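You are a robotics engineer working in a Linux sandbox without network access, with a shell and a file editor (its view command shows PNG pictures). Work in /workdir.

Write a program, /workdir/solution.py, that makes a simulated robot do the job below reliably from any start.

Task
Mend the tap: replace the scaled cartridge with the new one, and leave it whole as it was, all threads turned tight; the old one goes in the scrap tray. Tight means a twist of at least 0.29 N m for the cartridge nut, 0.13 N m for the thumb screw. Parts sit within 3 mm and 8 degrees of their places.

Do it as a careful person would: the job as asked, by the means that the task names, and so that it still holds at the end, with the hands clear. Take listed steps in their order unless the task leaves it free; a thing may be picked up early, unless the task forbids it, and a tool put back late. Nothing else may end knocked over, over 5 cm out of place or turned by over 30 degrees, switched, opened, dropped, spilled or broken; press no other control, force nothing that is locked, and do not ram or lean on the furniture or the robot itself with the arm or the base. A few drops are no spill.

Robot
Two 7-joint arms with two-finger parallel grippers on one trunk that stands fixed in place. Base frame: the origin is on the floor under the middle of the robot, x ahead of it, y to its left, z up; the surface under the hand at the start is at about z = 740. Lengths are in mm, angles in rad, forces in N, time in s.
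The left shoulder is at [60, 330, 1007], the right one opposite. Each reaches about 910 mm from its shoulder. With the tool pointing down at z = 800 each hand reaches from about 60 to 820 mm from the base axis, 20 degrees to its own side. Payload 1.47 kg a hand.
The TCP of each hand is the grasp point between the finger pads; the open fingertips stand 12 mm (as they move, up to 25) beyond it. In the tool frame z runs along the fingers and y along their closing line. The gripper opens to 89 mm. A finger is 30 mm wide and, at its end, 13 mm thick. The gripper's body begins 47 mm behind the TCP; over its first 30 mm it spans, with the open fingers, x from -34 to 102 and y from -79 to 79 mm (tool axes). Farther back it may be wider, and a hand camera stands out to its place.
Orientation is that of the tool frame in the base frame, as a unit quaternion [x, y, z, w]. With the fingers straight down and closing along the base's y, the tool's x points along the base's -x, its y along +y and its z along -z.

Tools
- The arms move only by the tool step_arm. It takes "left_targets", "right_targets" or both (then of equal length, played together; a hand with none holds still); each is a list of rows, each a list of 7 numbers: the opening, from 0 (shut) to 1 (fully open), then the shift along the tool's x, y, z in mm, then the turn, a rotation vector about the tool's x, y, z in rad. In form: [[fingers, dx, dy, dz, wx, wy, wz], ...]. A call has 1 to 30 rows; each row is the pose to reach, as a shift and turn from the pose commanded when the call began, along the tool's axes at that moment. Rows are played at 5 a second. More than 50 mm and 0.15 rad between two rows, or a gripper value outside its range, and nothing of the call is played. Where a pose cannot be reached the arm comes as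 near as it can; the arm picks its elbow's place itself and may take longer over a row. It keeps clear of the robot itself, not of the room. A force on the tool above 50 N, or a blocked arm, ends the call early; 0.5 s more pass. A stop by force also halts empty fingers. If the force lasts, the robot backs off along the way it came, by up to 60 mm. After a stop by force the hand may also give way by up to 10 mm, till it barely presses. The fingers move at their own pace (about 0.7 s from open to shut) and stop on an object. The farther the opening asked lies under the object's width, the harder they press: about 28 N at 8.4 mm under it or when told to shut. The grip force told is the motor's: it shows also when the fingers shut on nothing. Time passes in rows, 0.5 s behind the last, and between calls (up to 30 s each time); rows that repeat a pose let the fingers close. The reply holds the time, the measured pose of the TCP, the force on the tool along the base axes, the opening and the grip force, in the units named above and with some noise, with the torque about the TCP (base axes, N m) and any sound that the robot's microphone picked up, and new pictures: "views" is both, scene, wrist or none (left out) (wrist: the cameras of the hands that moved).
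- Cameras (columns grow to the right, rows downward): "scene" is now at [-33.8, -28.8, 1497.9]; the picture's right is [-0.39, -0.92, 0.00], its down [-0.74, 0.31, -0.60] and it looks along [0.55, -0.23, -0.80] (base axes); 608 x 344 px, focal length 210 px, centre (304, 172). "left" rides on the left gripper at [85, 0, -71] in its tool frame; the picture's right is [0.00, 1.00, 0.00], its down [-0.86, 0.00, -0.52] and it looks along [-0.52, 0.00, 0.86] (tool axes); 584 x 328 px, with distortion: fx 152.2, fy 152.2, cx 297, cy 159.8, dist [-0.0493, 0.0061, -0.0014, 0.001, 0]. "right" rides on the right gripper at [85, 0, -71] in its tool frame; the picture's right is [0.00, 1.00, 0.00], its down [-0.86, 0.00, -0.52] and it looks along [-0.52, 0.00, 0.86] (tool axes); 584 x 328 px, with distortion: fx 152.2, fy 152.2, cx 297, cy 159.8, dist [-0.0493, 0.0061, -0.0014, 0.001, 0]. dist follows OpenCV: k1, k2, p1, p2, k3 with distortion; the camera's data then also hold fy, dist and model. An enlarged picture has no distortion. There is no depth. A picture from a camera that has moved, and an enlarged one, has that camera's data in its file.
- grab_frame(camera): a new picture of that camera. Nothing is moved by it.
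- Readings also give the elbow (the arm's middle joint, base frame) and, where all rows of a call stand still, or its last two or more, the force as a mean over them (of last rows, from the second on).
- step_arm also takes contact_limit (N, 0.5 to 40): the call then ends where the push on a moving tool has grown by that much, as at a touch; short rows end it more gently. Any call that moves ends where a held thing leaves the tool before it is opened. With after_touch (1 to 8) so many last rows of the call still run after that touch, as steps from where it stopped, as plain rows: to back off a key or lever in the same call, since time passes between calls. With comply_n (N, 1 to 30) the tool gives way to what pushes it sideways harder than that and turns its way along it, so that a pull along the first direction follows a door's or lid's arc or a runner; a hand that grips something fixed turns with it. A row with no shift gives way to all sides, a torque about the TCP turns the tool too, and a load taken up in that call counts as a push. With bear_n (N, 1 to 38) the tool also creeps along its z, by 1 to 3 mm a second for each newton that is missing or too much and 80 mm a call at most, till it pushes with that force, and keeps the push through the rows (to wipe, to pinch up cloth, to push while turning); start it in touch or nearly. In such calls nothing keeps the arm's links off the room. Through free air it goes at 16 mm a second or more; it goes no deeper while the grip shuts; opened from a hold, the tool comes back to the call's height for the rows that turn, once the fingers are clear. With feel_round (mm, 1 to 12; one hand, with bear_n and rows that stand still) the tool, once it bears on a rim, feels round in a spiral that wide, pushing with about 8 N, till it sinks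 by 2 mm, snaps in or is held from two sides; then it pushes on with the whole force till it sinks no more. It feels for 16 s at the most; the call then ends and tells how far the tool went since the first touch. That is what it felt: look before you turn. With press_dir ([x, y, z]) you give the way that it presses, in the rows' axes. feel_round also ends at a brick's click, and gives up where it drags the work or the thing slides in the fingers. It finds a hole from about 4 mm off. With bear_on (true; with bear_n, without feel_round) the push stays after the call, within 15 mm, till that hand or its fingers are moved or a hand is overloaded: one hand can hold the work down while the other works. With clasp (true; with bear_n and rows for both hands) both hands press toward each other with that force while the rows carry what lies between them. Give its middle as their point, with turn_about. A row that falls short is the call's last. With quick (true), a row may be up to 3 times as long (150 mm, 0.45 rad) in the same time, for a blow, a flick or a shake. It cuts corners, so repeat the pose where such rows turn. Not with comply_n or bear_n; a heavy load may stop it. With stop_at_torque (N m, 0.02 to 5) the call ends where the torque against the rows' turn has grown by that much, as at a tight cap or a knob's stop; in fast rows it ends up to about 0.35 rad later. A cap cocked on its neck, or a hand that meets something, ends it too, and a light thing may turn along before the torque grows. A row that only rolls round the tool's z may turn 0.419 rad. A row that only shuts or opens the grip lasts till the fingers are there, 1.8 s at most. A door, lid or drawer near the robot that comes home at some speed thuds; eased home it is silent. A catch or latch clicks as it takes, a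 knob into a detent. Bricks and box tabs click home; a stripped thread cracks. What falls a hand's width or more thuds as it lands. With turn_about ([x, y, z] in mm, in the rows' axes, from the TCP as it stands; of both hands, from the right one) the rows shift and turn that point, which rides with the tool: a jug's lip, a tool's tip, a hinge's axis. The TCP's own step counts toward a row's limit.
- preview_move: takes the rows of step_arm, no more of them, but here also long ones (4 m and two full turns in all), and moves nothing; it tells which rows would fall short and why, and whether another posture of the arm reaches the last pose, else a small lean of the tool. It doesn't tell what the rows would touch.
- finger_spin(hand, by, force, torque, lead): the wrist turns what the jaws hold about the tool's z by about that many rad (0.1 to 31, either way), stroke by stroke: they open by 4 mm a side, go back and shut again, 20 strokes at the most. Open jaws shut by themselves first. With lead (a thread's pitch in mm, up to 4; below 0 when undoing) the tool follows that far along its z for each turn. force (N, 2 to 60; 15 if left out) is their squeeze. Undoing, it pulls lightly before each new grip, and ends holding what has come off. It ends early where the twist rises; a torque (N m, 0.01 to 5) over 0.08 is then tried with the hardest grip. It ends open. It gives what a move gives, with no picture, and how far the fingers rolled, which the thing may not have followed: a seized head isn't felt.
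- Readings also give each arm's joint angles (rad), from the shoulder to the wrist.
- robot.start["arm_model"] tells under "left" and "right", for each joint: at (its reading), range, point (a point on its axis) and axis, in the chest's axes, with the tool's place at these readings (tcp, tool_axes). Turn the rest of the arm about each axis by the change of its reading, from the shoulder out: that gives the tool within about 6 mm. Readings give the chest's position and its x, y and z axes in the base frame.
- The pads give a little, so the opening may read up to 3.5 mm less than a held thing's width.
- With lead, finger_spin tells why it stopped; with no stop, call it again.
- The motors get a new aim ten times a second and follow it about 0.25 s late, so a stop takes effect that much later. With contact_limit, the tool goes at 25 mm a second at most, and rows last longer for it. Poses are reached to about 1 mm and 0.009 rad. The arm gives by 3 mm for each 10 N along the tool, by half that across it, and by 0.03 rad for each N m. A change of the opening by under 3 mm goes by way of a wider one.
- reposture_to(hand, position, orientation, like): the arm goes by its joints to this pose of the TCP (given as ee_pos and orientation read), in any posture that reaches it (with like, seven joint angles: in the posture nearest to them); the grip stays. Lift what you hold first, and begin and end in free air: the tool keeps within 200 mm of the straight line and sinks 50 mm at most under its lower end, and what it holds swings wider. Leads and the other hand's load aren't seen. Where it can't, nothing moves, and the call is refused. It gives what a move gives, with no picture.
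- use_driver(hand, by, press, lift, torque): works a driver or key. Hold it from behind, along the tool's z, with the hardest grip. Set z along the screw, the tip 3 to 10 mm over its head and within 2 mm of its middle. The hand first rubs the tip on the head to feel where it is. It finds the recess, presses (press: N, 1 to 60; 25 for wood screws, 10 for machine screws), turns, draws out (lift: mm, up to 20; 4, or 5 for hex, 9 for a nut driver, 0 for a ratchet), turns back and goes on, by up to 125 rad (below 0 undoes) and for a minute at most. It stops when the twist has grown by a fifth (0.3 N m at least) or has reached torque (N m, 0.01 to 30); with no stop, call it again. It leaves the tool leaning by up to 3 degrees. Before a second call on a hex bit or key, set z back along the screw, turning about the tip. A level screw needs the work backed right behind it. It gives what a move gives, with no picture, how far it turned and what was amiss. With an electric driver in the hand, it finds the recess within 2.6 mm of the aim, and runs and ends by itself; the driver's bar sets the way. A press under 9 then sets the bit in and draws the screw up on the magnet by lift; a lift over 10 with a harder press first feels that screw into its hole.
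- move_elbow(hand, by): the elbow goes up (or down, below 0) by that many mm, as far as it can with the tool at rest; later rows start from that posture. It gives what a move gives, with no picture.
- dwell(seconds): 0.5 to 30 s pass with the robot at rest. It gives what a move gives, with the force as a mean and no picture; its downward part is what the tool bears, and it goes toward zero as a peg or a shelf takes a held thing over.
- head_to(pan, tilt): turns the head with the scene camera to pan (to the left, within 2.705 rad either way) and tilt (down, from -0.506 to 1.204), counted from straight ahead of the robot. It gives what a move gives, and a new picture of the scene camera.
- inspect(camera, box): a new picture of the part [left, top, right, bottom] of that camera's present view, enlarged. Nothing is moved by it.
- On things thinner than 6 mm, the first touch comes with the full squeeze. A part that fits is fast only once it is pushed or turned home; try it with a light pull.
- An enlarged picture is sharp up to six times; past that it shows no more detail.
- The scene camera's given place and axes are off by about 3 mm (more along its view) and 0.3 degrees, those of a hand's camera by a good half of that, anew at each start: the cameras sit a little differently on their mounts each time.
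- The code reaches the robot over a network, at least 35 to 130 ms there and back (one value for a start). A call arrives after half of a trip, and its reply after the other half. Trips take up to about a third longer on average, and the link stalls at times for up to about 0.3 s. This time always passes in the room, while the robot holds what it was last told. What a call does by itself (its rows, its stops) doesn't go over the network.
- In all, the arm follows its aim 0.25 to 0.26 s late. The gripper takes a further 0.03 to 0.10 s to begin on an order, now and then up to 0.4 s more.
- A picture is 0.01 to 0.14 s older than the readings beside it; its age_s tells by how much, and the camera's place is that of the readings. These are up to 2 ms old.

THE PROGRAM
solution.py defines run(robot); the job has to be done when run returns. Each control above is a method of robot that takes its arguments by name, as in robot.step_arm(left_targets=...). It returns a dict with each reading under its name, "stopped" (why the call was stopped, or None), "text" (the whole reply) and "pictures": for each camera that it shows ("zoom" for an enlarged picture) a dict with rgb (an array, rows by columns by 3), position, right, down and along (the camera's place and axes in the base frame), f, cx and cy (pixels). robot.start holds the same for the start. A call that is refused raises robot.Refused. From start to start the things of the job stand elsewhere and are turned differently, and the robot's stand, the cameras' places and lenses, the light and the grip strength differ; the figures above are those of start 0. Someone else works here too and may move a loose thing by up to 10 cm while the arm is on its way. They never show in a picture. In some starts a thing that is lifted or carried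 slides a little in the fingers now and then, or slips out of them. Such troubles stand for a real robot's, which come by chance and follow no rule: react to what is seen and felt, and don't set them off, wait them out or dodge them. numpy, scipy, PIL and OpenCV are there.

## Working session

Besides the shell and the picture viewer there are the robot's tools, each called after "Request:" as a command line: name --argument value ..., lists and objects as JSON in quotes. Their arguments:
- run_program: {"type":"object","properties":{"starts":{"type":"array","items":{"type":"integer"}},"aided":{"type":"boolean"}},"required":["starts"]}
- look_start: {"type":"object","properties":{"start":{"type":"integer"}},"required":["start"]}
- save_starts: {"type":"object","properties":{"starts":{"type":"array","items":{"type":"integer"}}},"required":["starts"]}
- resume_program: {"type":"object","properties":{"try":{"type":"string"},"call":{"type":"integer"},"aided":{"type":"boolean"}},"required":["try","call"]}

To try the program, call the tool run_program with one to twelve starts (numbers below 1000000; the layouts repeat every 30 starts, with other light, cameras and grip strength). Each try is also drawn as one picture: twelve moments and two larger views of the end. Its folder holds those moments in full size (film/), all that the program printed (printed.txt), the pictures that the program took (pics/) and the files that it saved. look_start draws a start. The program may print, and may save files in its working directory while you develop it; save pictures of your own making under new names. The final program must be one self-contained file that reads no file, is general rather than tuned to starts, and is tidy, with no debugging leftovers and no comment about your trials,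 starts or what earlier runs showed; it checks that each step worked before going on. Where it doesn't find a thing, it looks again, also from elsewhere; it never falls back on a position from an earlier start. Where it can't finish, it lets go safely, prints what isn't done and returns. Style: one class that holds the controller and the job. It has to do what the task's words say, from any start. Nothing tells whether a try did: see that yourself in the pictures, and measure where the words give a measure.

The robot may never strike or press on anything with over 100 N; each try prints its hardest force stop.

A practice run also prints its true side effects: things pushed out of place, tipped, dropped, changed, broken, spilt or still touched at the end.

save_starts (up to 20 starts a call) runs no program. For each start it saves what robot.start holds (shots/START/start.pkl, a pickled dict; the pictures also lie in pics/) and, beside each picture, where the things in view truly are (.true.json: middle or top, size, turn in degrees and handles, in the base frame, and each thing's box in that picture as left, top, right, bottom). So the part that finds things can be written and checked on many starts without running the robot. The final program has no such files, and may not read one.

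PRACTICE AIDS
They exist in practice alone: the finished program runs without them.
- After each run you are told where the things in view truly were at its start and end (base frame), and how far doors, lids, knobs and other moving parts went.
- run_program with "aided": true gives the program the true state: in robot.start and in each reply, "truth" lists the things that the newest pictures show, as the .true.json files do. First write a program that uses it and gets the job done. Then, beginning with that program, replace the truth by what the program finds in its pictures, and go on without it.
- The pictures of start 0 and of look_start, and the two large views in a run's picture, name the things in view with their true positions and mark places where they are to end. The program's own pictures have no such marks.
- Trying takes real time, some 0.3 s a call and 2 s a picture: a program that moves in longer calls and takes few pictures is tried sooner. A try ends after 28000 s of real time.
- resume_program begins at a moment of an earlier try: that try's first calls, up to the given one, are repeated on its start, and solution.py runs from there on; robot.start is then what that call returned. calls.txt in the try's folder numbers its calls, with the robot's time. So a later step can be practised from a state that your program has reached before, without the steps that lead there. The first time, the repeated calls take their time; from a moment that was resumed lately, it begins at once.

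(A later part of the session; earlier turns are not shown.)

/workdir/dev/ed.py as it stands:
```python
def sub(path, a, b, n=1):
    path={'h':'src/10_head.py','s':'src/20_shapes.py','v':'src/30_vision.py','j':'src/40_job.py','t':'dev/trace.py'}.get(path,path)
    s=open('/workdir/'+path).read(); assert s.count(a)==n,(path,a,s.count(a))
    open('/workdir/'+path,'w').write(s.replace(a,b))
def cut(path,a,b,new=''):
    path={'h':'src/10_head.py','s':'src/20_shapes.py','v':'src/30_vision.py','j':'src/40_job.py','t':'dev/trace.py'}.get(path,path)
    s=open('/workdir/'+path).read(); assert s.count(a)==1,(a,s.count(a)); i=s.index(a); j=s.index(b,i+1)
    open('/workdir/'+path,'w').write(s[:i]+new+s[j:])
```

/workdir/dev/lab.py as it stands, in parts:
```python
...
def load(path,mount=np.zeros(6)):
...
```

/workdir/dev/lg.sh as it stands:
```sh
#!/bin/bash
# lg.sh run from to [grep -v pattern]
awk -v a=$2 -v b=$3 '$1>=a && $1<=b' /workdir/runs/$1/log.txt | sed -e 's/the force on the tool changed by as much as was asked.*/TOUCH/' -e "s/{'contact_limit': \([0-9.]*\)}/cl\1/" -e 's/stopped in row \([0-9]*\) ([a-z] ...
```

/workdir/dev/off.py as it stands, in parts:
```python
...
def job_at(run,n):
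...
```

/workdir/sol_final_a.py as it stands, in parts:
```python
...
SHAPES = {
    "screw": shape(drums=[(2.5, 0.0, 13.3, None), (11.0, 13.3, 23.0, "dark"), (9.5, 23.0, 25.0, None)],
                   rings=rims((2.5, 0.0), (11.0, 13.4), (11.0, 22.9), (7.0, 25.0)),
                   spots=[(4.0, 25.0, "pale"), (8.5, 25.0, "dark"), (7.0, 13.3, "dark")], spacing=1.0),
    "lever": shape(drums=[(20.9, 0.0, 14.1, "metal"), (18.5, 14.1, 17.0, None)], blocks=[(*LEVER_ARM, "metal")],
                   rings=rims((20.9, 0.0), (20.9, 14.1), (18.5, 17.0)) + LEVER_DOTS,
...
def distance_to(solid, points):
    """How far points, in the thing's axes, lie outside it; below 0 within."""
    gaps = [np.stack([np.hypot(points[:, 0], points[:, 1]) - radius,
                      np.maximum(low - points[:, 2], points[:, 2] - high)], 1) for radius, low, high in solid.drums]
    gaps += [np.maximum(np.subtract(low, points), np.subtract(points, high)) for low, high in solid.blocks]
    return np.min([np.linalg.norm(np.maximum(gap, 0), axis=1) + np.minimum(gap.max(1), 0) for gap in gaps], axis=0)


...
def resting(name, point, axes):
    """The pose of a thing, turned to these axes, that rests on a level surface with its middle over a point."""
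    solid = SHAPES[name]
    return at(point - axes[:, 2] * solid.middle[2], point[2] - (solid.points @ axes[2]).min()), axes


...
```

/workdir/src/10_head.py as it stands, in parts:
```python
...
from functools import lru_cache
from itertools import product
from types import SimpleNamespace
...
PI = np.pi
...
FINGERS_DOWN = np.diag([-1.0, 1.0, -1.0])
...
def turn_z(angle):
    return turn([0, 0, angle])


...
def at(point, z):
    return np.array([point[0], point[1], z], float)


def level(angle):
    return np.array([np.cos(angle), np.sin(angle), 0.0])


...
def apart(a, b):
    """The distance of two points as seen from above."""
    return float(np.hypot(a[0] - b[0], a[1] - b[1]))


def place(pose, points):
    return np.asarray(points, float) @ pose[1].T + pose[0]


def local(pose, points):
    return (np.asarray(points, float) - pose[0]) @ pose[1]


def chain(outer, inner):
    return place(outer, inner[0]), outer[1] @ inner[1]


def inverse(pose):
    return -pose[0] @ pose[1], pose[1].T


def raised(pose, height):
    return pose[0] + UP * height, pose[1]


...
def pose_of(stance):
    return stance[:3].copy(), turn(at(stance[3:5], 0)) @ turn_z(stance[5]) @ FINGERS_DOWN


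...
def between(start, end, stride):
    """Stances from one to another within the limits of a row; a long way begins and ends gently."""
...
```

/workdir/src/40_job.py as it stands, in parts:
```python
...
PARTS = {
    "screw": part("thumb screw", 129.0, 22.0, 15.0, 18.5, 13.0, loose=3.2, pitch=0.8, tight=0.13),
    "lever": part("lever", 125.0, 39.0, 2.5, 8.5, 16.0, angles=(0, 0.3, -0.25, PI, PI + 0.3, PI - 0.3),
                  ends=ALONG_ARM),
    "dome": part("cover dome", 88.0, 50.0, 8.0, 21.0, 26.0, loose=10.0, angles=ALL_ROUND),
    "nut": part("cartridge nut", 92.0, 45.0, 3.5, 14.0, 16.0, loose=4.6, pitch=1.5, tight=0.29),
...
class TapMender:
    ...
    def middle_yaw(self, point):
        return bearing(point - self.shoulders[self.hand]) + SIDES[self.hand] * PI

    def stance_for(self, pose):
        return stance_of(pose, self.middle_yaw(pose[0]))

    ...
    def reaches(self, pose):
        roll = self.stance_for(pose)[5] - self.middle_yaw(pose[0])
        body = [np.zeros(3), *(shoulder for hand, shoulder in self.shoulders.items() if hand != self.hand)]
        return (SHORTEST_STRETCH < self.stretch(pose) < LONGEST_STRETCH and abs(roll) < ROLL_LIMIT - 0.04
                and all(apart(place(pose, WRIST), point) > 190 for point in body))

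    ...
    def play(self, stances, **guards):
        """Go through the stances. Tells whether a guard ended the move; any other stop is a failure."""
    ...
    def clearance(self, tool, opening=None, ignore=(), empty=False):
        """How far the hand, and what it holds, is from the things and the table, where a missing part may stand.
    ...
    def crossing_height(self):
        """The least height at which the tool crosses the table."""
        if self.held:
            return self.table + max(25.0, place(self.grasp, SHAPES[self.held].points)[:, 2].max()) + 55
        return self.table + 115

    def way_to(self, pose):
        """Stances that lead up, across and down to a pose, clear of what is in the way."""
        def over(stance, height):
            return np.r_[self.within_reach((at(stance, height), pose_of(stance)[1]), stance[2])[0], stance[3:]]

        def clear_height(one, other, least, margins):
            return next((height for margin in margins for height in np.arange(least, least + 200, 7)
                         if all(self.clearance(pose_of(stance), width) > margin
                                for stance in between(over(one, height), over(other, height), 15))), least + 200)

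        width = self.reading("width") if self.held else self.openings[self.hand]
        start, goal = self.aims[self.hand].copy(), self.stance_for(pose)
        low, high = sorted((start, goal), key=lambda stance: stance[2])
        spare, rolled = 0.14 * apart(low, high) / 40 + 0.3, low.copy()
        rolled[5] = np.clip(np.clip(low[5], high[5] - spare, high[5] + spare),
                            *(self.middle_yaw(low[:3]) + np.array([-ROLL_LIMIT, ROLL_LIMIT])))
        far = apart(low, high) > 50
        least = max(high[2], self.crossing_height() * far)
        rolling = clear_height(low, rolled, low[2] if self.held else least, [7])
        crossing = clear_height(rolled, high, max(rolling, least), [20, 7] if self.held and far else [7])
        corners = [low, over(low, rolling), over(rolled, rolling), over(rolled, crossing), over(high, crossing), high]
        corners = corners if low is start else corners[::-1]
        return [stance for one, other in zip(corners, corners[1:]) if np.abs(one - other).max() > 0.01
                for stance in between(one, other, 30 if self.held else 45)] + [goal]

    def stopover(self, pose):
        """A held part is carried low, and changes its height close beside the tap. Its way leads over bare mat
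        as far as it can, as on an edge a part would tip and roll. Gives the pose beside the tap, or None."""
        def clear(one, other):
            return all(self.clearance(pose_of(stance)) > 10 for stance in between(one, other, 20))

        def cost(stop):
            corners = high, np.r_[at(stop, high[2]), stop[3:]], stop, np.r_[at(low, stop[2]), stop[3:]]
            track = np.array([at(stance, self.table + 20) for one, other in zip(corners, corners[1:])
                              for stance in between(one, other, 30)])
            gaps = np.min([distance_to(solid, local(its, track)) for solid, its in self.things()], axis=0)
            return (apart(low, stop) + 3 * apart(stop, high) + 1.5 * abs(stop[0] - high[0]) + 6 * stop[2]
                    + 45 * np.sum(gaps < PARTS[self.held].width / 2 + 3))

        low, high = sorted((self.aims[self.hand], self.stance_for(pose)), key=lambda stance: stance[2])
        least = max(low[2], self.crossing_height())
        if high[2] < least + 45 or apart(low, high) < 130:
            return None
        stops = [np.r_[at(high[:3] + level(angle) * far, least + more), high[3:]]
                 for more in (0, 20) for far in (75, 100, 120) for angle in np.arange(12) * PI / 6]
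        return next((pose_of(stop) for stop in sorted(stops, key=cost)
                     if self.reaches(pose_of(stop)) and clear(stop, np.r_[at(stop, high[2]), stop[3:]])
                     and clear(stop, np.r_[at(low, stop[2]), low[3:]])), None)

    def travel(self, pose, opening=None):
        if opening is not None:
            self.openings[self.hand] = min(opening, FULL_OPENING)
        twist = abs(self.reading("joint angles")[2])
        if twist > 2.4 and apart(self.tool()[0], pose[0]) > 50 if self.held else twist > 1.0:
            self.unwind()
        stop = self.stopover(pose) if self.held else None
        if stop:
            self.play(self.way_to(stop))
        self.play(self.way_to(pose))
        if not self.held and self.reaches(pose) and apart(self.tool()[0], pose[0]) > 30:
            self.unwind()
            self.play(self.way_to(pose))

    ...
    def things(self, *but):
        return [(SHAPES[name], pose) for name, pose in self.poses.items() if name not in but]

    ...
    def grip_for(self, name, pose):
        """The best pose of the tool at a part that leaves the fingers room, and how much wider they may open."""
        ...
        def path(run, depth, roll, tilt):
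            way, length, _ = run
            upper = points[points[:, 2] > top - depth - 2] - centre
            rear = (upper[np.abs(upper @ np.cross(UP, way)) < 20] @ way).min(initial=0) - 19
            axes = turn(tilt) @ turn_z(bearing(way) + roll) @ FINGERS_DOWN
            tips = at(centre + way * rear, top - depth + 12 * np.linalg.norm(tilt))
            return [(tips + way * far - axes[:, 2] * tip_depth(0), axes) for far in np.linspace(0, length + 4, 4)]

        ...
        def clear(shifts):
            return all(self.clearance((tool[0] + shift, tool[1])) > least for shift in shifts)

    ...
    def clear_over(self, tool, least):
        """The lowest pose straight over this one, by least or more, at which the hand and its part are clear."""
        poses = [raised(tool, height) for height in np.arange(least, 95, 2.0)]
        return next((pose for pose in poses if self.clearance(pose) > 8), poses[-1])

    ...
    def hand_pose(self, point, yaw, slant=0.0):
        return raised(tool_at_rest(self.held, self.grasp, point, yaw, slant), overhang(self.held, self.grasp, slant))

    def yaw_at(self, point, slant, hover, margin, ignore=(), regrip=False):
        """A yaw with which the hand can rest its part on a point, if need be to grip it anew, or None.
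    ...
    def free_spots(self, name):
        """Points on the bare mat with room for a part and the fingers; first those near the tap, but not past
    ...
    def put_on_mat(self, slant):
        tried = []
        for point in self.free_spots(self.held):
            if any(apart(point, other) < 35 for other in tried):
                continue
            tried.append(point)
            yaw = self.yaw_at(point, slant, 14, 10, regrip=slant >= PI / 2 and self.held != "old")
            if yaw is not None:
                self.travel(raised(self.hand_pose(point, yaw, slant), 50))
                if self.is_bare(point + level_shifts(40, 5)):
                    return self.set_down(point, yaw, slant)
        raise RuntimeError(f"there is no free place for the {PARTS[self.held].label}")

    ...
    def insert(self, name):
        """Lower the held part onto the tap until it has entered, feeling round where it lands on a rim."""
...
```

```bash
cd /workdir; cat dev/moved.py | head -30; timeout 200 python3 dev/moved.py 2>&1 | tail -40 | cut -c1-200; W=170 dev/lg.sh 046_start2114 575 604 | grep -v "spot body" | head -30
```

```text
import json,glob,sys,numpy as np
for d in sorted(glob.glob(f'/workdir/runs/{sys.argv[1]}_start*')):
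    last={};out=[]
    for f in sorted(glob.glob(d+'/v[0-9]*.json')):
        j=json.load(open(f))
        for t in j.get('truth') or []:
            n=t['name']; c=np.array(t.get('centre',[0,0,0]))
            if n in last and np.linalg.norm(c-last[n])>4 and n in('tap kit board','scrap tray','mixer tap','tap leaflet','clip pack','olive pack','new cartridge') and not (n=='new cartridge' and 'old' in j['poses'] and j['poses']['old'][0][2]<800): out.append(f'{f[-8:-5]} {n} {(c-last[n]).round()}')
            last[n]=c
    if out: print(d[-12:],out[:4])
Traceback (most recent call last):
  File "/workdir/dev/moved.py", line 2, in <module>
    for d in sorted(glob.glob(f'/workdir/runs/{sys.argv[1]}_start*')):
                                               ~~~~~~~~^^^
IndexError: list index out of range
 577 . 22 l [595.3 0.7 1009.5] t0.01 y2.58 [0.7 0.6 -0.3 1.1 0.2 1.4 -0.1] F [-0.9, 0.3, 0.2] Mz -0.02 w 88.8 0.0 
 577 > examine l dome ([596.1 1. 832.6] ln0.00 x-3.13 z0.37)
 581 . 15 l [595.8 1.3 910.7] t0.00 y0.01 [0.5 0.6 0.1 1.4 -0.1 1.2 -2.5] F [-1.0, 0.2, 0.9] Mz -0.03 w 88.8 0.1 
 581 spot dome [v66] 1 [([595.1 2.7 832.6] ln0.00 x-3.13 z1.42) 0.12] 0.3s
 581 spot dome [v66] 134 [([593.2 -5.2 892.1] ln2.30 x0.05 z-3.06) 0.38] 1.1s
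 586 . 12 l [580.6 -6.4 952.6] t0.00 y1.92 [0.7 0.5 -0.2 1.4 0.1 1.3 -0.7] F [-0.2, 0.4, 0.7] Mz 0.0 w 88.8 0.1 
 586 any dome [v67 v66] [([601.4 -4.3 882.9] ln2.30 x-0.19 z-3.06) 0.28] 4.2s
 586 < examine [([601.4 -4.3 882.9] ln2.30 x-0.19 z-3.06) 0.28] 
 595 . 19 l [360. 61. 1150.] t0.00 y-0.00 [0.7 -0.2 0. 1.7 0. 1.6 -2.4] F [-0.5, 0.4, -0.8] Mz 0.01 w 88.8 0.1 
 595 spot dome [v69] 67 [([593.8 -187.6 781.7] ln2.28 x1.32 z-1.84) 0.16] 0.7s
 595 spot dome [v70] 134 [([649. 263.8 791.6] ln2.27 x-2.28 z0.84) 0.08] 0.9s
 595 spot dome [v71] 67 [([395.8 155.9 775.2] ln3.10 x3.14 z0.96) 0.19] 0.7s
 595 spot dome [v72] 201 [([513. -58.2 846.3] ln2.29 x-1.77 z1.38) 0.10] 1.2s
 604 . 22 l [576.2 19.6 1039. ] t0.00 y3.14 [0.8 0.5 -0.4 1.2 0.2 1.5 0.4] F [-0.4, -0.4, 0.0] Mz -0.02 w 88.8 0.0 
 604 spot dome [v74] 67 [([643.9 282.8 761.2] ln1.04 x-0.62 z-0.62) 0.04] 0.7s
 604 spot dome [v75] 67 [([400. 156. 764.6] ln1.57 x2.53 z-0.61) 0.15] 0.6s
 604 spot dome [v76] 67 [([384.4 0.9 777.5] ln2.26 x3.14 z-0.00) 0.22] 0.7s
 604 spot dome [v77] 67 [([401. 158.2 739.6] ln0.00 x0.79 z-1.98) 0.55] 0.7s
 604 spot dome [v78] 67 [([416.8 -61.5 777.6] ln2.28 x-0.86 z2.31) 0.10] 0.7s
 604 > examine l dome ([401. 158.2 739.6] ln0.00 x0.79 z-1.98)
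```

```bash
cd /workdir; cp -r src src_bak12; cat > /tmp/e2.py <<'EOF'
import sys; sys.path.insert(0,'/workdir/dev')
from ed import *
sub('j','''        """The least height at which the tool crosses the table."""
        if self.held:
            return self.table + max(25.0, place(self.grasp, SHAPES[self.held].points)[:, 2].max()) + 55
        return self.table + 115
''','''        """The least height at which the tool crosses the table; a held part has room to slide and swing."""
        if not self.held:
            return self.table + 115
        ahead, _, down = place(self.grasp, SHAPES[self.held].points).T
        return self.table + max(25.0, down.max()) + 0.4 * np.abs(ahead).max() + 19
''')
sub('j','''        def clear_height(one, other, least, margins):
            return next((height for margin in margins for height in np.arange(least, least + 200, 7)
                         if all(self.clearance(pose_of(stance), width) > margin
                                for stance in between(over(one, height), over(other, height), 15))), least + 200)
''','''        def clear_height(one, other, least, sags):
            return next((height for sag in sags for height in np.arange(least, least + 200, 7)
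                         if all(self.clearance(raised(pose_of(stance), -sag), width) > 7
                                for stance in between(over(one, height), over(other, height), 15))), least + 200)
''')
sub('j','low[2] if self.held else least, [7])','low[2] if self.held else least, [0])')
sub('j','[20, 7] if self.held and far else [7])','[12, 0] if self.held and far else [0])')
sub('j','between(one, other, 30 if self.held else 45)','between(one, other, 24 if self.held else 45)')
sub('j','''        def clear(one, other):
            return all(self.clearance(pose_of(stance)) > 10 for stance in between(one, other, 20))
''','''        def clear(one, other):
            return all(self.clearance(raised(pose_of(stance), -10)) > 8 for stance in between(one, other, 20))
''')
sub('j','''                    + 45 * np.sum(gaps < PARTS[self.held].width / 2 + 3))''','''                    + 25 * abs(stop[5] - high[5]) + 45 * np.sum(gaps < PARTS[self.held].width / 2 + 3))''')
sub('j','''        stops = [np.r_[at(high[:3] + level(angle) * far, least + more), high[3:]]
                 for more in (0, 20) for far in (75, 100, 120) for angle in np.arange(12) * PI / 6]
''','''        stops = [np.r_[at(high[:3] + level(angle) * far, least + more), end[3:]] for more, far, angle, end
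                 in product((0, 14, 35), (75, 100, 122), np.arange(12) * PI / 6, (high, low))]
''')
sub('j','''                self.travel(raised(self.hand_pose(point, yaw, slant), 50))
''','''                self.travel(raised(self.hand_pose(point, yaw, slant), 28))
''')
EOF
python3 /tmp/e2.py
cat > dev/t65.py <<'EOF'
exec(open('/workdir/dev/off.py').read())
import glob,time,textwrap,sys
np.set_printoptions(precision=0,suppress=True,linewidth=200)
def cls(path):
    ns=dict(globals()); exec(open(path).read(),ns); return ns['TapMender']
V={'old':(cls('/workdir/src_bak12/40_job.py'),50),'new':(cls('/workdir/src/40_job.py'),28)}
def route(job,goal):
    s=job.stopover(goal); st=[]
    if s: st=job.way_to(s); job.aims['left']=st[-1]
    st+=job.way_to(goal); job.aims['left']=st[-1]; return st,s
def stats(job,st):
    depth=place(job.grasp,SHAPES[job.held].points)[:,2].max()
    track=np.array([at(x,job.table+20) for x in st]); z=np.array([x[2]-job.table-depth for x in st])
    gaps=np.min([distance_to(so,local(p,track)) for so,p in job.things()],axis=0)
    least=min(job.clearance(pose_of(x)) for x in st)
    return z,gaps<25,least
seen=set(); tot={k:[] for k in V}
runs=sorted(glob.glob('/workdir/runs/03[267]_*'))
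for run in runs:
    run=run.split('/')[-1]; lay=int(run.split('start')[1])%30
    if lay in seen or lay%int(sys.argv[1])!=int(sys.argv[2]): continue
    grasps={}; n0=None
    for f in sorted(glob.glob(f'/workdir/runs/{run}/v*.json')):
        d=json.load(open(f)); h=d['held']
        if h and h not in grasps: grasps[h]=(tuple(np.array(x) for x in d['grasp']),d['width'])
        if h=='screw' and n0 is None: n0=int(f[-8:-5])
    if n0 is None or not {'lever','dome','nut'}<=set(grasps): continue
    seen.add(lay)
    for key,(C,hover) in V.items():
        job=job_at(run,n0); job.__class__=C; job.held=None; tap=job.poses['body'][0]; line='%2d %s'%(lay,key); t0=time.process_time()
        job.poses['screw']=raised(job.poses['socket'],2)
        def note(name,st,s):
            global line
            z,edge,least=stats(job,st); tot[key].append((len(z),(z>60).sum(),(z>100).sum(),(edge&(z>45)).sum(),z.sum()))
            line+=' | %s %s n%d z%d hi%d e%d c%d'%(name,'S' if s else '-',len(z),np.median(z),(z>60).sum(),(edge&(z>45)).sum(),least)
        for name in ('lever','dome','nut'):
            seat=job.poses.pop(name); job.held=name; job.grasp,job.state['left_width']=grasps[name]
            tool=chain(raised(seat,0),inverse(job.grasp)) if name=='lever' else job.hand_pose(seat[0],job.middle_yaw(tap)+(2.4 if name=='nut' else -2.2))
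            tool=job.clear_over(tool,15); job.aims['left']=job.stance_for(tool); tried=[]
            for point in job.free_spots(name):
                if any(apart(point,o)<35 for o in tried): continue
                tried.append(point); yaw=job.yaw_at(point,0,14,10)
                if yaw is not None: break
            note(name,*route(job,raised(job.hand_pose(point,yaw),hover)))
            job.poses[name]=resting(name,point,job.hand_pose(point,yaw)[1]@job.grasp[1]); job.held=None
        job.poses.pop('old',None); job.poses['new']=job.seat('new')
        for name in ('nut','dome','lever','screw'):
            pose=job.poses[name]; job.held=None; job.aims['left']=job.stance_for((raised(pose,100)[0],turn_z(job.middle_yaw(pose[0]))@FINGERS_DOWN))
            tool,_=job.grip_for(name,pose); job.poses.pop(name); job.held=name; job.grasp=chain(inverse(tool),pose); job.state['left_width']=PARTS[name].width
            job.aims['left']=job.stance_for(job.clear_over(tool,15)); seat=job.seat(name)
            home=chain(seat,inverse(job.grasp)) if PARTS[name].angles else job.hand_pose(seat[0],job.middle_yaw(tap)+(2.4 if PARTS[name].pitch else -2.2))
            note(name,*route(job,job.clear_over(home,PARTS[name].entry+10))); job.poses[name]=seat
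        print(line,'%.0fs'%(time.process_time()-t0),flush=True)
print({k:np.sum(v,0) for k,v in tot.items()})
EOF
nproc; for i in 0 1 2 3; do (timeout 500 python3 dev/t65.py 4 $i > /tmp/t65_$i.txt 2>&1 &) ; done; sleep 150; cat /tmp/t65_0.txt /tmp/t65_1.txt | cut -c1-250; tail -qn1 /tmp/t65_*.txt
```

```text
2
20 old | lever S n27 z95 hi24 e6 c12 | dome S n31 z89 hi28 e11 c13 | nut S n26 z85 hi15 e10 c12 | nut S n37 z89 hi30 e11 c8 | dome S n33 z89 hi31 e14 c10 | lever S n29 z76 hi25 e7 c10 | screw S n29 z55 hi14 e15 c8 3s
20 new | lever S n30 z89 hi26 e8 c17 | dome - n23 z161 hi19 e9 c13 | nut S n30 z92 hi16 e10 c12 | nut S n36 z93 hi20 e12 c8 | dome - n24 z159 hi22 e12 c10 | lever S n31 z85 hi17 e9 c10 | screw S n31 z62 hi16 e16 c8 10s
24 old | lever S n27 z95 hi24 e5 c13 | dome S n34 z82 hi29 e11 c8 | nut S n30 z89 hi27 e11 c12 | nut S n37 z55 hi18 e12 c8 | dome S n30 z122 hi26 e12 c10 | lever S n28 z96 hi26 e8 c10 | screw S n27 z68 hi14 e13 c8 3s
24 new | lever S n30 z88 hi26 e6 c18 | dome S n35 z71 hi31 e13 c13 | nut S n33 z76 hi28 e23 c12 | nut S n40 z67 hi31 e12 c8 | dome S n33 z123 hi20 e12 c10 | lever S n31 z88 hi28 e9 c10 | screw S n29 z84 hi16 e14 c8 6s
28 old | lever S n20 z86 hi12 e4 c16 | dome S n26 z86 hi22 e8 c13 | nut S n28 z76 hi22 e8 c12 | nut S n34 z69 hi25 e11 c8 | dome S n29 z124 hi27 e11 c10 | lever S n23 z120 hi14 e7 c10 | screw S n28 z61 hi14 e24 c8 2s
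28 new | lever S n26 z79 hi14 e6 c18 | dome S n32 z87 hi27 e19 c13 | nut S n27 z127 hi16 e10 c12 | nut S n34 z119 hi20 e13 c8 | dome - n24 z159 hi22 e12 c10 | lever S n26 z139 hi17 e9 c10 | screw S n30 z73 hi16 e26 c8 6s
 0 old | lever S n21 z99 hi13 e6 c23 | dome S n27 z89 hi24 e9 c9 | nut S n25 z98 hi15 e8 c12 | nut S n37 z55 hi18 e12 c8 | dome S n29 z123 hi27 e11 c10 | lever S n24 z133 hi15 e9 c10 | screw S n27 z68 hi14 e23 c8 3s
 0 new | lever S n27 z68 hi14 e7 c23 | dome S n30 z105 hi17 e10 c10 | nut S n29 z104 hi16 e10 c12 | nut S n39 z72 hi29 e12 c8 | dome S n33 z123 hi20 e12 c10 | lever S n27 z128 hi17 e9 c10 | screw S n29 z84 hi16 e25 c8 5s
 4 old | lever S n27 z75 hi21 e4 c16 | dome S n25 z75 hi14 e10 c9 | nut S n35 z89 hi30 e9 c12 | nut - n29 z131 hi26 e12 c7 | dome S n27 z82 hi16 e12 c8 | lever S n28 z76 hi24 e7 c10 | screw S n29 z55 hi14 e14 c8 5s
 4 new | lever S n30 z56 hi14 e6 c16 | dome S n28 z78 hi16 e12 c13 | nut S n27 z127 hi16 e10 c12 | nut S n39 z70 hi28 e13 c8 | dome S n28 z97 hi18 e14 c10 | lever S n30 z96 hi17 e9 c10 | screw S n31 z62 hi16 e15 c8 6s
 8 old | lever S n21 z99 hi13 e6 c23 | dome S n25 z99 hi15 e8 c13 | nut S n24 z111 hi15 e8 c12 | nut S n38 z75 hi27 e13 c8 | dome S n28 z122 hi17 e11 c10 | lever S n24 z133 hi15 e9 c10 | screw S n29 z55 hi14 e15 c8 3s
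 8 new | lever S n27 z68 hi14 e7 c22 | dome S n29 z115 hi17 e10 c13 | nut S n31 z81 hi16 e10 c12 | nut S n41 z51 hi20 e12 c7 | dome S n32 z123 hi20 e12 c10 | lever S n27 z128 hi17 e9 c10 | screw S n31 z62 hi16 e16 c8 6s
{'old': array([  1192.,    854.,    529.,    435., 124241.]), 'new': array([  1280.,    822.,    639.,    500., 131178.])}
21 old | lever S n21 z99 hi13 e6 c23 | dome S n27 z99 hi23 e9 c13 | nut S n24 z111 hi15 e9 c12 | nut S n45 z90 hi31 e14 c8 | dome S n30 z122 hi26 e12 c10 | lever S n24 z133 hi15 e9 c10 | screw S n29 z55 hi14 e16 c8 3s
21 new | lever S n27 z68 hi14 e7 c23 | dome S n30 z106 hi17 e10 c12 | nut S n27 z127 hi16 e10 c12 | nut S n46 z77 hi35 e17 c8 | dome S n33 z123 hi20 e12 c10 | lever S n27 z128 hi17 e9 c10 | screw S n31 z62 hi16 e17 c8 6s
25 old | lever S n28 z76 hi22 e4 c16 | dome S n25 z99 hi15 e8 c13 | nut S n33 z82 hi28 e8 c9 | nut S n37 z89 hi30 e11 c8 | dome S n28 z122 hi17 e11 c10 | lever S n29 z76 hi25 e7 c10 | screw S n28 z61 hi14 e14 c8 3s
25 new | lever S n31 z53 hi14 e6 c15 | dome S n30 z106 hi17 e10 c13 | nut S n30 z97 hi17 e9 c12 | nut S n36 z93 hi20 e12 c8 | dome S n33 z124 hi20 e12 c10 | lever S n31 z85 hi17 e9 c10 | screw S n30 z73 hi16 e15 c8 4s
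29 old | lever S n23 z68 hi19 e4 c16 | dome S n30 z89 hi27 e8 c13 | nut S n34 z83 hi29 e7 c9 | nut S n37 z55 hi18 e12 c8 | dome S n31 z107 hi28 e11 c9 | lever S n26 z81 hi22 e7 c10 | screw S n27 z68 hi14 e13 c8 3s
29 new | lever S n29 z58 hi14 e6 c18 | dome S n31 z76 hi16 e9 c8 | nut S n29 z108 hi17 e10 c12 | nut S n37 z90 hi20 e12 c8 | dome S n35 z92 hi19 e12 c9 | lever S n29 z107 hi17 e9 c10 | screw S n29 z84 hi16 e14 c8 4s
 1 old | lever S n21 z58 hi10 e6 c10 | dome S n28 z91 hi25 e9 c9 | nut S n25 z66 hi13 e9 c6 | nut S n34 z55 hi16 e12 c8 | dome S n32 z115 hi29 e12 c9 | lever S n24 z71 hi13 e9 c2 | screw S n26 z60 hi13 e13 c8 8s
 1 new | lever S n25 z53 hi11 e7 c7 | dome S n32 z87 hi27 e10 c9 | nut S n27 z60 hi14 e9 c5 | nut S n36 z47 hi17 e13 c6 | dome S n32 z123 hi30 e13 c9 | lever S n26 z80 hi15 e10 c3 | screw S n28 z70 hi15 e14 c8 10s
 5 old | lever S n20 z86 hi12 e4 c16 | dome S n27 z73 hi23 e7 c13 | nut S n24 z111 hi15 e9 c12 | nut S n34 z61 hi17 e11 c8 | dome S n30 z107 hi25 e10 c10 | lever S n23 z120 hi14 e7 c10 | screw S n28 z61 hi14 e13 c8 2s
 5 new | lever S n26 z78 hi14 e6 c18 | dome S n31 z88 hi17 e9 c13 | nut S n29 z108 hi17 e10 c12 | nut S n37 z91 hi28 e13 c8 | dome S n31 z123 hi20 e12 c10 | lever S n26 z139 hi17 e9 c10 | screw S n31 z62 hi16 e15 c8 4s
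 9 old | lever S n21 z73 hi17 e4 c16 | dome S n28 z67 hi24 e7 c13 | nut S n26 z111 hi16 e9 c12 | nut S n37 z55 hi18 e12 c8 | dome S n31 z94 hi26 e10 c10 | lever S n24 z107 hi20 e7 c10 | screw S n28 z61 hi14 e13 c8 3s
 9 new | lever S n27 z68 hi14 e6 c18 | dome S n32 z77 hi17 e9 c13 | nut S n31 z86 hi17 e10 c12 | nut S n37 z90 hi20 e12 c8 | dome S n32 z124 hi20 e12 c10 | lever S n27 z128 hi17 e9 c10 | screw S n30 z73 hi16 e14 c8 4s
13 old | lever S n28 z75 hi22 e4 c16 | dome S n26 z80 hi15 e11 c14 | nut S n22 z129 hi15 e7 c12 | nut S n30 z106 hi17 e10 c8 | dome S n27 z82 hi16 e12 c8 | lever S n29 z76 hi25 e7 c10 | screw S n29 z55 hi14 e15 c8 3s
13 new | lever S n31 z53 hi14 e6 c15 | dome S n27 z79 hi15 e11 c13 | nut S n27 z108 hi16 e9 c12 | nut S n33 z104 hi19 e12 c8 | dome S n32 z93 hi20 e16 c10 | lever S n31 z85 hi17 e9 c10 | screw S n32 z56 hi16 e17 c8 4s
{'old': array([  1378.,    943.,    599.,    459., 139597.]), 'new': array([  1507.,    871.,    716.,    529., 147065.])}
{'old': array([  1192.,    854.,    529.,    435., 124241.]), 'new': array([  1280.,    822.,    639.,    500., 131178.])}
{'old': array([  1378.,    943.,    599.,    459., 139597.]), 'new': array([  1507.,    871.,    716.,    529., 147065.])}
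{'old': array([  786.,   529.,   362.,   282., 80921.]), 'new': array([  872.,   526.,   425.,   308., 87095.])}
{'old': array([   982.,    657.,    451.,    399., 101515.]), 'new': array([  1089.,    696.,    533.,    474., 110274.])}
```

```bash
cd /workdir; cat > /tmp/e3.py <<'EOF'
import sys; sys.path.insert(0,'/workdir/dev')
from ed import *
sub('j','between(one, other, 24 if self.held else 45)','between(one, other, 30 if self.held else 45)')
sub('j','    def way_to(self, pose):','    def way_to(self, pose, start=None):')
sub('j','start, goal = self.aims[self.hand].copy(), self.stance_for(pose)','start, goal = self.aims[self.hand] if start is None else start, self.stance_for(pose)')
cut('j','    def stopover(self, pose):','    def travel(self','''    def fall_risk(self, way):
        """What a fall of the held part would risk along a way: more from high up and near the table's front,
        and most over an edge, where a part tips and rolls."""
        x, y, z = np.array(way)[:, :3].T
        track = np.c_[x, y, np.full(len(way), self.table + 20)]
        gaps = np.min([distance_to(solid, local(pose, track)) for solid, pose in self.things()], axis=0)
        front = np.maximum(self.poses["body"][0][0] - x, 0)
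        return np.sum((z - self.table) * (1 + front / 300) * np.where(gaps < PARTS[self.held].width / 2 + 3, 2.5, 1))

    def carrying_way(self, pose):
        """The way of least risk for a held part; it may be carried low and change its height close beside the tap."""
        def rough_risk(stop):
            corners = high[:3], at(stop, high[2]), stop[:3], at(low, stop[2])
            return self.fall_risk(np.concatenate([np.linspace(one, other, 2 + int(np.linalg.norm(other - one) / 30))
                                                  for one, other in zip(corners, corners[1:])]))

        def usable(stop):
            column = between(stop - [0, 0, 25, 0, 0, 0], np.r_[at(stop, high[2]), stop[3:]], 20)
            return self.reaches(pose_of(stop)) and all(self.clearance(pose_of(stance)) > 9 for stance in column)

        low, high = sorted((self.aims[self.hand], self.stance_for(pose)), key=lambda stance: stance[2])
        least, ways = max(low[2], self.crossing_height()), [self.way_to(pose)]
        if high[2] > least + 45 and apart(low, high) > 130:
            points = sorted((at(high[:3] + level(angle) * far, least + more) for more, far, angle
                             in product((0, 20), (75, 100, 122), np.arange(12) * PI / 6)), key=rough_risk)
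            for end in (low, high):
                for stop in islice(filter(usable, (np.r_[point, end[3:]] for point in points)), 2):
                    way = self.way_to(pose_of(stop))
                    ways.append(way + self.way_to(pose, way[-1]))
        return min(ways, key=self.fall_risk)

''')
sub('j','''        stop = self.stopover(pose) if self.held else None
        if stop:
            self.play(self.way_to(stop))
        self.play(self.way_to(pose))
''','''        self.play(self.carrying_way(pose) if self.held else self.way_to(pose))
''')
sub('j','''            column = between(stop - [0, 0, 25, 0, 0, 0], np.r_[at(stop, high[2]), stop[3:]], 20)
''','''            column = between(stop, np.r_[at(stop, high[2]), stop[3:]], 20)
''')
sub('h','from itertools import product','from itertools import islice, product')
s=open('/workdir/dev/t65.py').read()
s=s.replace('''    s=job.stopover(goal); st=[]''','''    t0=time.process_time()
    if hasattr(job,'carrying_way') and not hasattr(job,'stopover'):
        st=job.carrying_way(goal); job.aims['left']=st[-1]; CPU.append(time.process_time()-t0); return st,len(st)!=0
    s=job.stopover(goal); st=[]''').replace('seen=set();','CPU=[]; seen=set();')
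s=s.replace("(edge&(z>45)).sum(),z.sum()))","(edge&(z>45)).sum(),z.sum(),V['new'][0].fall_risk(job,st)))")
s=s.replace("line+=' | %s %s n%d z%d hi%d e%d c%d'%(name,'S' if s else '-',len(z),np.median(z),","line+=' | %s n%d r%d hi%d e%d c%d'%(name,len(z),V['new'][0].fall_risk(job,st)/100,")
s+="print('cpu',np.round(np.percentile(CPU,[50,90,100]),2).tolist())\n"
open('/workdir/dev/t65.py','w').write(s)
EOF
python3 /tmp/e3.py; head -5 dev/lab.py; for i in 0 1; do (OMP_NUM_THREADS=1 timeout 500 python3 dev/t65.py 2 $i > /tmp/t65_$i.txt 2>&1 &) ; done; sleep 170; cat /tmp/t65_0.txt | cut -c1-250; tail -qn2 /tmp/t65_1.txt
```

```text
import json,glob,os,sys
for f in sorted(glob.glob('/workdir/src/[1-3]*.py')): exec(open(f).read())
def load(path,mount=np.zeros(6)):
    path=path[:-4] if path.endswith('.png') else path
    d=json.load(open(path+'.json')); d['rgb']=cv2.imread(path+'.png')[:,:,::-1].copy()
20 old | lever n27 r55 hi24 e6 c12 | dome n31 r77 hi28 e11 c13 | nut n26 r73 hi15 e10 c12 | nut n37 r81 hi30 e11 c8 | dome n33 r88 hi31 e14 c10 | lever n29 r61 hi25 e7 c10 | screw n29 r85 hi14 e15 c8 3s
20 new | lever n17 r49 hi13 e5 c23 | dome n20 r66 hi16 e8 c13 | nut n22 r66 hi18 e8 c12 | nut n34 r73 hi19 e12 c8 | dome n21 r76 hi19 e11 c10 | lever n17 r60 hi15 e8 c10 | screw n33 r82 hi16 e16 c9 8s
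22 old | lever n27 r49 hi21 e4 c16 | dome n24 r67 hi16 e9 c13 | nut n24 r68 hi15 e8 c12 | nut n36 r84 hi17 e13 c8 | dome n28 r79 hi18 e12 c10 | lever n28 r59 hi24 e7 c10 | screw n29 r78 hi14 e14 c8 2s
22 new | lever n17 r48 hi13 e6 c20 | dome n20 r62 hi16 e8 c13 | nut n20 r64 hi16 e8 c12 | nut n27 r80 hi20 e11 c8 | dome n21 r72 hi19 e11 c10 | lever n17 r59 hi15 e8 c10 | screw n33 r78 hi21 e14 c9 10s
24 old | lever n27 r56 hi24 e5 c13 | dome n34 r84 hi29 e11 c8 | nut n30 r72 hi27 e11 c12 | nut n37 r83 hi18 e12 c8 | dome n30 r86 hi26 e12 c10 | lever n28 r66 hi26 e8 c10 | screw n27 r71 hi14 e13 c8 3s
24 new | lever n17 r50 hi13 e5 c23 | dome n20 r66 hi16 e8 c13 | nut n23 r64 hi19 e8 c12 | nut n28 r76 hi21 e11 c8 | dome n21 r76 hi19 e11 c10 | lever n17 r60 hi15 e8 c10 | screw n27 r72 hi14 e13 c8 9s
26 old | lever n21 r51 hi13 e6 c23 | dome n28 r60 hi24 e7 c13 | nut n25 r70 hi21 e8 c12 | nut n38 r94 hi27 e13 c8 | dome n31 r72 hi26 e10 c10 | lever n24 r61 hi15 e9 c10 | screw n28 r74 hi14 e12 c8 3s
26 new | lever n17 r46 hi13 e5 c23 | dome n29 r60 hi15 e8 c13 | nut n20 r63 hi16 e8 c12 | nut n30 r85 hi20 e11 c8 | dome n29 r69 hi18 e11 c10 | lever n17 r57 hi15 e8 c10 | screw n30 r75 hi14 e12 c8 8s
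28 old | lever n20 r37 hi12 e4 c16 | dome n26 r87 hi22 e8 c13 | nut n28 r74 hi22 e8 c12 | nut n34 r84 hi25 e11 c8 | dome n29 r85 hi27 e11 c10 | lever n23 r51 hi14 e7 c10 | screw n28 r79 hi14 e24 c8 2s
28 new | lever n16 r39 hi12 e5 c23 | dome n20 r66 hi16 e8 c13 | nut n20 r63 hi16 e8 c12 | nut n25 r78 hi20 e11 c8 | dome n21 r76 hi19 e11 c10 | lever n16 r47 hi14 e7 c10 | screw n30 r79 hi14 e24 c8 10s
 0 old | lever n21 r51 hi13 e6 c23 | dome n27 r78 hi24 e9 c9 | nut n25 r62 hi15 e8 c12 | nut n37 r86 hi18 e12 c8 | dome n29 r85 hi27 e11 c10 | lever n24 r61 hi15 e9 c10 | screw n27 r76 hi14 e23 c8 2s
 0 new | lever n17 r46 hi13 e5 c23 | dome n21 r68 hi17 e8 c13 | nut n20 r63 hi16 e8 c12 | nut n27 r80 hi20 e11 c8 | dome n22 r79 hi20 e11 c10 | lever n17 r57 hi15 e8 c10 | screw n27 r74 hi19 e27 c9 8s
 2 old | lever n21 r51 hi13 e6 c23 | dome n30 r76 hi24 e9 c13 | nut n26 r67 hi16 e9 c12 | nut n37 r86 hi18 e11 c8 | dome n29 r80 hi25 e11 c10 | lever n24 r61 hi15 e8 c10 | screw n28 r80 hi14 e15 c8 2s
 2 new | lever n17 r46 hi13 e5 c23 | dome n20 r65 hi16 e8 c13 | nut n20 r63 hi16 e8 c12 | nut n28 r81 hi20 e11 c8 | dome n21 r76 hi19 e11 c10 | lever n17 r57 hi15 e8 c10 | screw n30 r81 hi14 e15 c8 7s
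 4 old | lever n27 r49 hi21 e4 c16 | dome n25 r62 hi14 e10 c9 | nut n35 r75 hi30 e9 c12 | nut n29 r90 hi26 e12 c7 | dome n27 r70 hi16 e12 c8 | lever n28 r59 hi24 e7 c10 | screw n29 r78 hi14 e14 c8 5s
 4 new | lever n17 r48 hi13 e6 c23 | dome n20 r64 hi16 e8 c13 | nut n29 r62 hi14 e8 c12 | nut n29 r90 hi26 e12 c7 | dome n26 r74 hi17 e13 c10 | lever n17 r59 hi15 e8 c10 | screw n31 r76 hi16 e15 c9 7s
 6 old | lever n23 r45 hi18 e5 c16 | dome n28 r65 hi15 e8 c13 | nut n27 r64 hi15 e11 c12 | nut n36 r84 hi28 e14 c8 | dome n32 r77 hi27 e12 c10 | lever n26 r58 hi22 e8 c10 | screw n28 r87 hi14 e23 c8 2s
 6 new | lever n17 r43 hi13 e5 c23 | dome n30 r63 hi15 e8 c13 | nut n29 r60 hi14 e8 c12 | nut n34 r74 hi17 e11 c8 | dome n29 r72 hi17 e11 c10 | lever n17 r54 hi15 e8 c10 | screw n31 r80 hi16 e25 c9 7s
 8 old | lever n21 r50 hi13 e6 c23 | dome n25 r64 hi15 e8 c13 | nut n24 r68 hi15 e8 c12 | nut n38 r94 hi27 e13 c8 | dome n28 r75 hi17 e11 c10 | lever n24 r61 hi15 e9 c10 | screw n29 r81 hi14 e15 c8 3s
 8 new | lever n17 r46 hi13 e5 c23 | dome n20 r65 hi16 e8 c13 | nut n20 r63 hi16 e8 c12 | nut n30 r85 hi20 e11 c8 | dome n21 r75 hi19 e11 c10 | lever n17 r57 hi15 e8 c10 | screw n31 r79 hi16 e24 c9 8s
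{'old': array([  1978.,   1383.,    891.,    717., 205162., 498787.]), 'new': array([  1608.,   1147.,   1007.,    700., 185536., 466999.])}
cpu [1.0, 1.71, 2.67]
{'old': array([  2360.,   1600.,   1050.,    858., 241112., 583255.]), 'new': array([  1975.,   1357.,   1180.,    813., 220659., 550371.])}
cpu [1.0, 2.41, 6.45]
```

```bash
cd /workdir; cp -r src src_planner; cp src_bak12/* src/; sed -i -e "/24 if self.held else 45/d" /tmp/e2.py; python3 - <<'EOF'
s=open('/tmp/e2.py').read()
s=s.replace("""sub('j','''        def clear(one, other):
            return all(self.clearance(pose_of(stance)) > 10 for stance in between(one, other, 20))
''','''        def clear(one, other):
            return all(self.clearance(raised(pose_of(stance), -10)) > 8 for stance in between(one, other, 20))
''')
""","")
s=s.replace("25 * abs(stop[5] - high[5])","8 * abs(stop[5] - low[5])")
open('/tmp/e2.py','w').write(s)
s=open('/workdir/dev/t65.py').read()
s=s.replace("V['new'][0].fall_risk","RISK").replace("def route(","RISK=cls('/workdir/src_planner/40_job.py').fall_risk\ndef route(")
s=s.replace("    s=job.stopover(goal); st=[]\n","    s=job.stopover(goal); st=[]; CPU.append(time.process_time()-t0)\n")
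open('/workdir/dev/t65.py','w').write(s)
EOF
python3 /tmp/e2.py; diff src_bak12/40_job.py src/40_job.py; for i in 0 1; do (OMP_NUM_THREADS=1 timeout 500 python3 dev/t65.py 2 $i > /tmp/t65_$i.txt 2>&1 &) ; done; sleep 140; cat /tmp/t65_0.txt | cut -c1-250; tail -qn2 /tmp/t65_1.txt
```

```text
218,221c218,222
<         """The least height at which the tool crosses the table."""
<         if self.held:
<             return self.table + max(25.0, place(self.grasp, SHAPES[self.held].points)[:, 2].max()) + 55
<         return self.table + 115
---
>         """The least height at which the tool crosses the table; a held part has room to slide and swing."""
>         if not self.held:
>             return self.table + 115
>         ahead, _, down = place(self.grasp, SHAPES[self.held].points).T
>         return self.table + max(25.0, down.max()) + 0.4 * np.abs(ahead).max() + 19
228,230c229,231
<         def clear_height(one, other, least, margins):
<             return next((height for margin in margins for height in np.arange(least, least + 200, 7)
<                          if all(self.clearance(pose_of(stance), width) > margin
---
>         def clear_height(one, other, least, sags):
>             return next((height for sag in sags for height in np.arange(least, least + 200, 7)
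>                          if all(self.clearance(raised(pose_of(stance), -sag), width) > 7
241,242c242,243
<         rolling = clear_height(low, rolled, low[2] if self.held else least, [7])
<         crossing = clear_height(rolled, high, max(rolling, least), [20, 7] if self.held and far else [7])
---
>         rolling = clear_height(low, rolled, low[2] if self.held else least, [0])
>         crossing = clear_height(rolled, high, max(rolling, least), [12, 0] if self.held and far else [0])
260c261
<                     + 45 * np.sum(gaps < PARTS[self.held].width / 2 + 3))
---
>                     + 8 * abs(stop[5] - low[5]) + 45 * np.sum(gaps < PARTS[self.held].width / 2 + 3))
266,267c267,268
<         stops = [np.r_[at(high[:3] + level(angle) * far, least + more), high[3:]]
<                  for more in (0, 20) for far in (75, 100, 120) for angle in np.arange(12) * PI / 6]
---
>         stops = [np.r_[at(high[:3] + level(angle) * far, least + more), end[3:]] for more, far, angle, end
>                  in product((0, 14, 35), (75, 100, 122), np.arange(12) * PI / 6, (high, low))]
925c926
<                 self.travel(raised(self.hand_pose(point, yaw, slant), 50))
---
>                 self.travel(raised(self.hand_pose(point, yaw, slant), 28))
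20 old | lever n27 r55 hi24 e6 c12 | dome n31 r77 hi28 e11 c13 | nut n26 r73 hi15 e10 c12 | nut n37 r81 hi30 e11 c8 | dome n33 r88 hi31 e14 c10 | lever n29 r61 hi25 e7 c10 | screw n29 r85 hi14 e15 c8 3s
20 new | lever n27 r54 hi23 e6 c17 | dome n31 r107 hi27 e20 c13 | nut n29 r75 hi15 e9 c12 | nut n34 r74 hi18 e11 c8 | dome n32 r117 hi30 e22 c10 | lever n28 r61 hi15 e8 c10 | screw n29 r84 hi14 e15 c8 8s
22 old | lever n27 r49 hi21 e4 c16 | dome n24 r67 hi16 e9 c13 | nut n24 r68 hi15 e8 c12 | nut n36 r84 hi17 e13 c8 | dome n28 r79 hi18 e12 c10 | lever n28 r59 hi24 e7 c10 | screw n29 r78 hi14 e14 c8 3s
22 new | lever n27 r49 hi12 e5 c16 | dome n25 r65 hi15 e9 c13 | nut n26 r68 hi15 e9 c12 | nut n36 r90 hi26 e12 c8 | dome n25 r74 hi18 e11 c10 | lever n27 r60 hi15 e8 c10 | screw n29 r77 hi14 e14 c8 4s
24 old | lever n27 r56 hi24 e5 c13 | dome n34 r84 hi29 e11 c8 | nut n30 r72 hi27 e11 c12 | nut n37 r83 hi18 e12 c8 | dome n30 r86 hi26 e12 c10 | lever n28 r66 hi26 e8 c10 | screw n27 r71 hi14 e13 c8 3s
24 new | lever n27 r54 hi23 e5 c18 | dome n30 r75 hi25 e11 c13 | nut n30 r85 hi25 e20 c12 | nut n39 r81 hi18 e11 c8 | dome n28 r77 hi18 e11 c10 | lever n27 r65 hi25 e8 c10 | screw n27 r71 hi14 e13 c8 6s
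26 old | lever n21 r51 hi13 e6 c23 | dome n28 r60 hi24 e7 c13 | nut n25 r70 hi21 e8 c12 | nut n38 r94 hi27 e13 c8 | dome n31 r72 hi26 e10 c10 | lever n24 r61 hi15 e9 c10 | screw n28 r74 hi14 e12 c8 3s
26 new | lever n24 r53 hi12 e6 c23 | dome n29 r60 hi15 e8 c13 | nut n27 r68 hi15 e9 c12 | nut n38 r97 hi28 e13 c8 | dome n29 r69 hi18 e11 c10 | lever n24 r61 hi15 e8 c10 | screw n28 r74 hi14 e12 c8 6s
28 old | lever n20 r37 hi12 e4 c16 | dome n26 r87 hi22 e8 c13 | nut n28 r74 hi22 e8 c12 | nut n34 r84 hi25 e11 c8 | dome n29 r85 hi27 e11 c10 | lever n23 r51 hi14 e7 c10 | screw n28 r79 hi14 e24 c8 3s
28 new | lever n24 r44 hi12 e5 c17 | dome n29 r97 hi25 e20 c9 | nut n26 r67 hi15 e9 c12 | nut n33 r83 hi18 e12 c8 | dome n21 r76 hi19 e11 c10 | lever n24 r55 hi15 e8 c10 | screw n28 r78 hi14 e24 c8 6s
 0 old | lever n21 r51 hi13 e6 c23 | dome n27 r78 hi24 e9 c9 | nut n25 r62 hi15 e8 c12 | nut n37 r86 hi18 e12 c8 | dome n29 r85 hi27 e11 c10 | lever n24 r61 hi15 e9 c10 | screw n27 r76 hi14 e23 c8 2s
 0 new | lever n24 r53 hi12 e6 c23 | dome n31 r95 hi22 e9 c5 | nut n28 r65 hi15 e9 c12 | nut n37 r86 hi27 e11 c8 | dome n28 r100 hi18 e11 c10 | lever n24 r61 hi15 e8 c10 | screw n27 r75 hi14 e23 c8 4s
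 2 old | lever n21 r51 hi13 e6 c23 | dome n30 r76 hi24 e9 c13 | nut n26 r67 hi16 e9 c12 | nut n37 r86 hi18 e11 c8 | dome n29 r80 hi25 e11 c10 | lever n24 r61 hi15 e8 c10 | screw n28 r80 hi14 e15 c8 3s
 2 new | lever n24 r50 hi12 e6 c23 | dome n29 r73 hi24 e9 c13 | nut n28 r66 hi15 e9 c7 | nut n37 r86 hi27 e11 c8 | dome n29 r83 hi26 e11 c10 | lever n24 r61 hi15 e8 c10 | screw n28 r79 hi14 e15 c8 5s
 4 old | lever n27 r49 hi21 e4 c16 | dome n25 r62 hi14 e10 c9 | nut n35 r75 hi30 e9 c12 | nut n29 r90 hi26 e12 c7 | dome n27 r70 hi16 e12 c8 | lever n28 r59 hi24 e7 c10 | screw n29 r78 hi14 e14 c8 5s
 4 new | lever n27 r49 hi12 e5 c17 | dome n26 r66 hi14 e11 c13 | nut n27 r68 hi15 e9 c12 | nut n37 r95 hi27 e13 c8 | dome n26 r74 hi17 e13 c10 | lever n27 r60 hi15 e8 c10 | screw n29 r77 hi14 e14 c8 6s
 6 old | lever n23 r45 hi18 e5 c16 | dome n28 r65 hi15 e8 c13 | nut n27 r64 hi15 e11 c12 | nut n36 r84 hi28 e14 c8 | dome n32 r77 hi27 e12 c10 | lever n26 r58 hi22 e8 c10 | screw n28 r87 hi14 e23 c8 3s
 6 new | lever n25 r44 hi12 e5 c17 | dome n30 r63 hi15 e8 c13 | nut n29 r60 hi14 e8 c12 | nut n35 r82 hi28 e14 c8 | dome n33 r74 hi18 e11 c10 | lever n25 r56 hi15 e8 c10 | screw n28 r86 hi14 e23 c8 4s
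 8 old | lever n21 r50 hi13 e6 c23 | dome n25 r64 hi15 e8 c13 | nut n24 r68 hi15 e8 c12 | nut n38 r94 hi27 e13 c8 | dome n28 r75 hi17 e11 c10 | lever n24 r61 hi15 e9 c10 | screw n29 r81 hi14 e15 c8 3s
 8 new | lever n24 r52 hi12 e6 c23 | dome n28 r68 hi15 e9 c13 | nut n30 r68 hi15 e9 c6 | nut n41 r88 hi19 e12 c6 | dome n28 r77 hi18 e11 c10 | lever n24 r61 hi15 e8 c10 | screw n29 r80 hi14 e15 c8 6s
{'old': array([  1978.,   1383.,    891.,    717., 205162., 498787.]), 'new': array([  2003.,   1234.,    937.,    760., 197652., 505685.])}
cpu [0.25, 0.53, 2.42]
{'old': array([  2360.,   1600.,   1050.,    858., 241112., 583255.]), 'new': array([  2390.,   1444.,   1095.,    887., 232841., 590336.])}
cpu [0.25, 0.41, 1.92]
```

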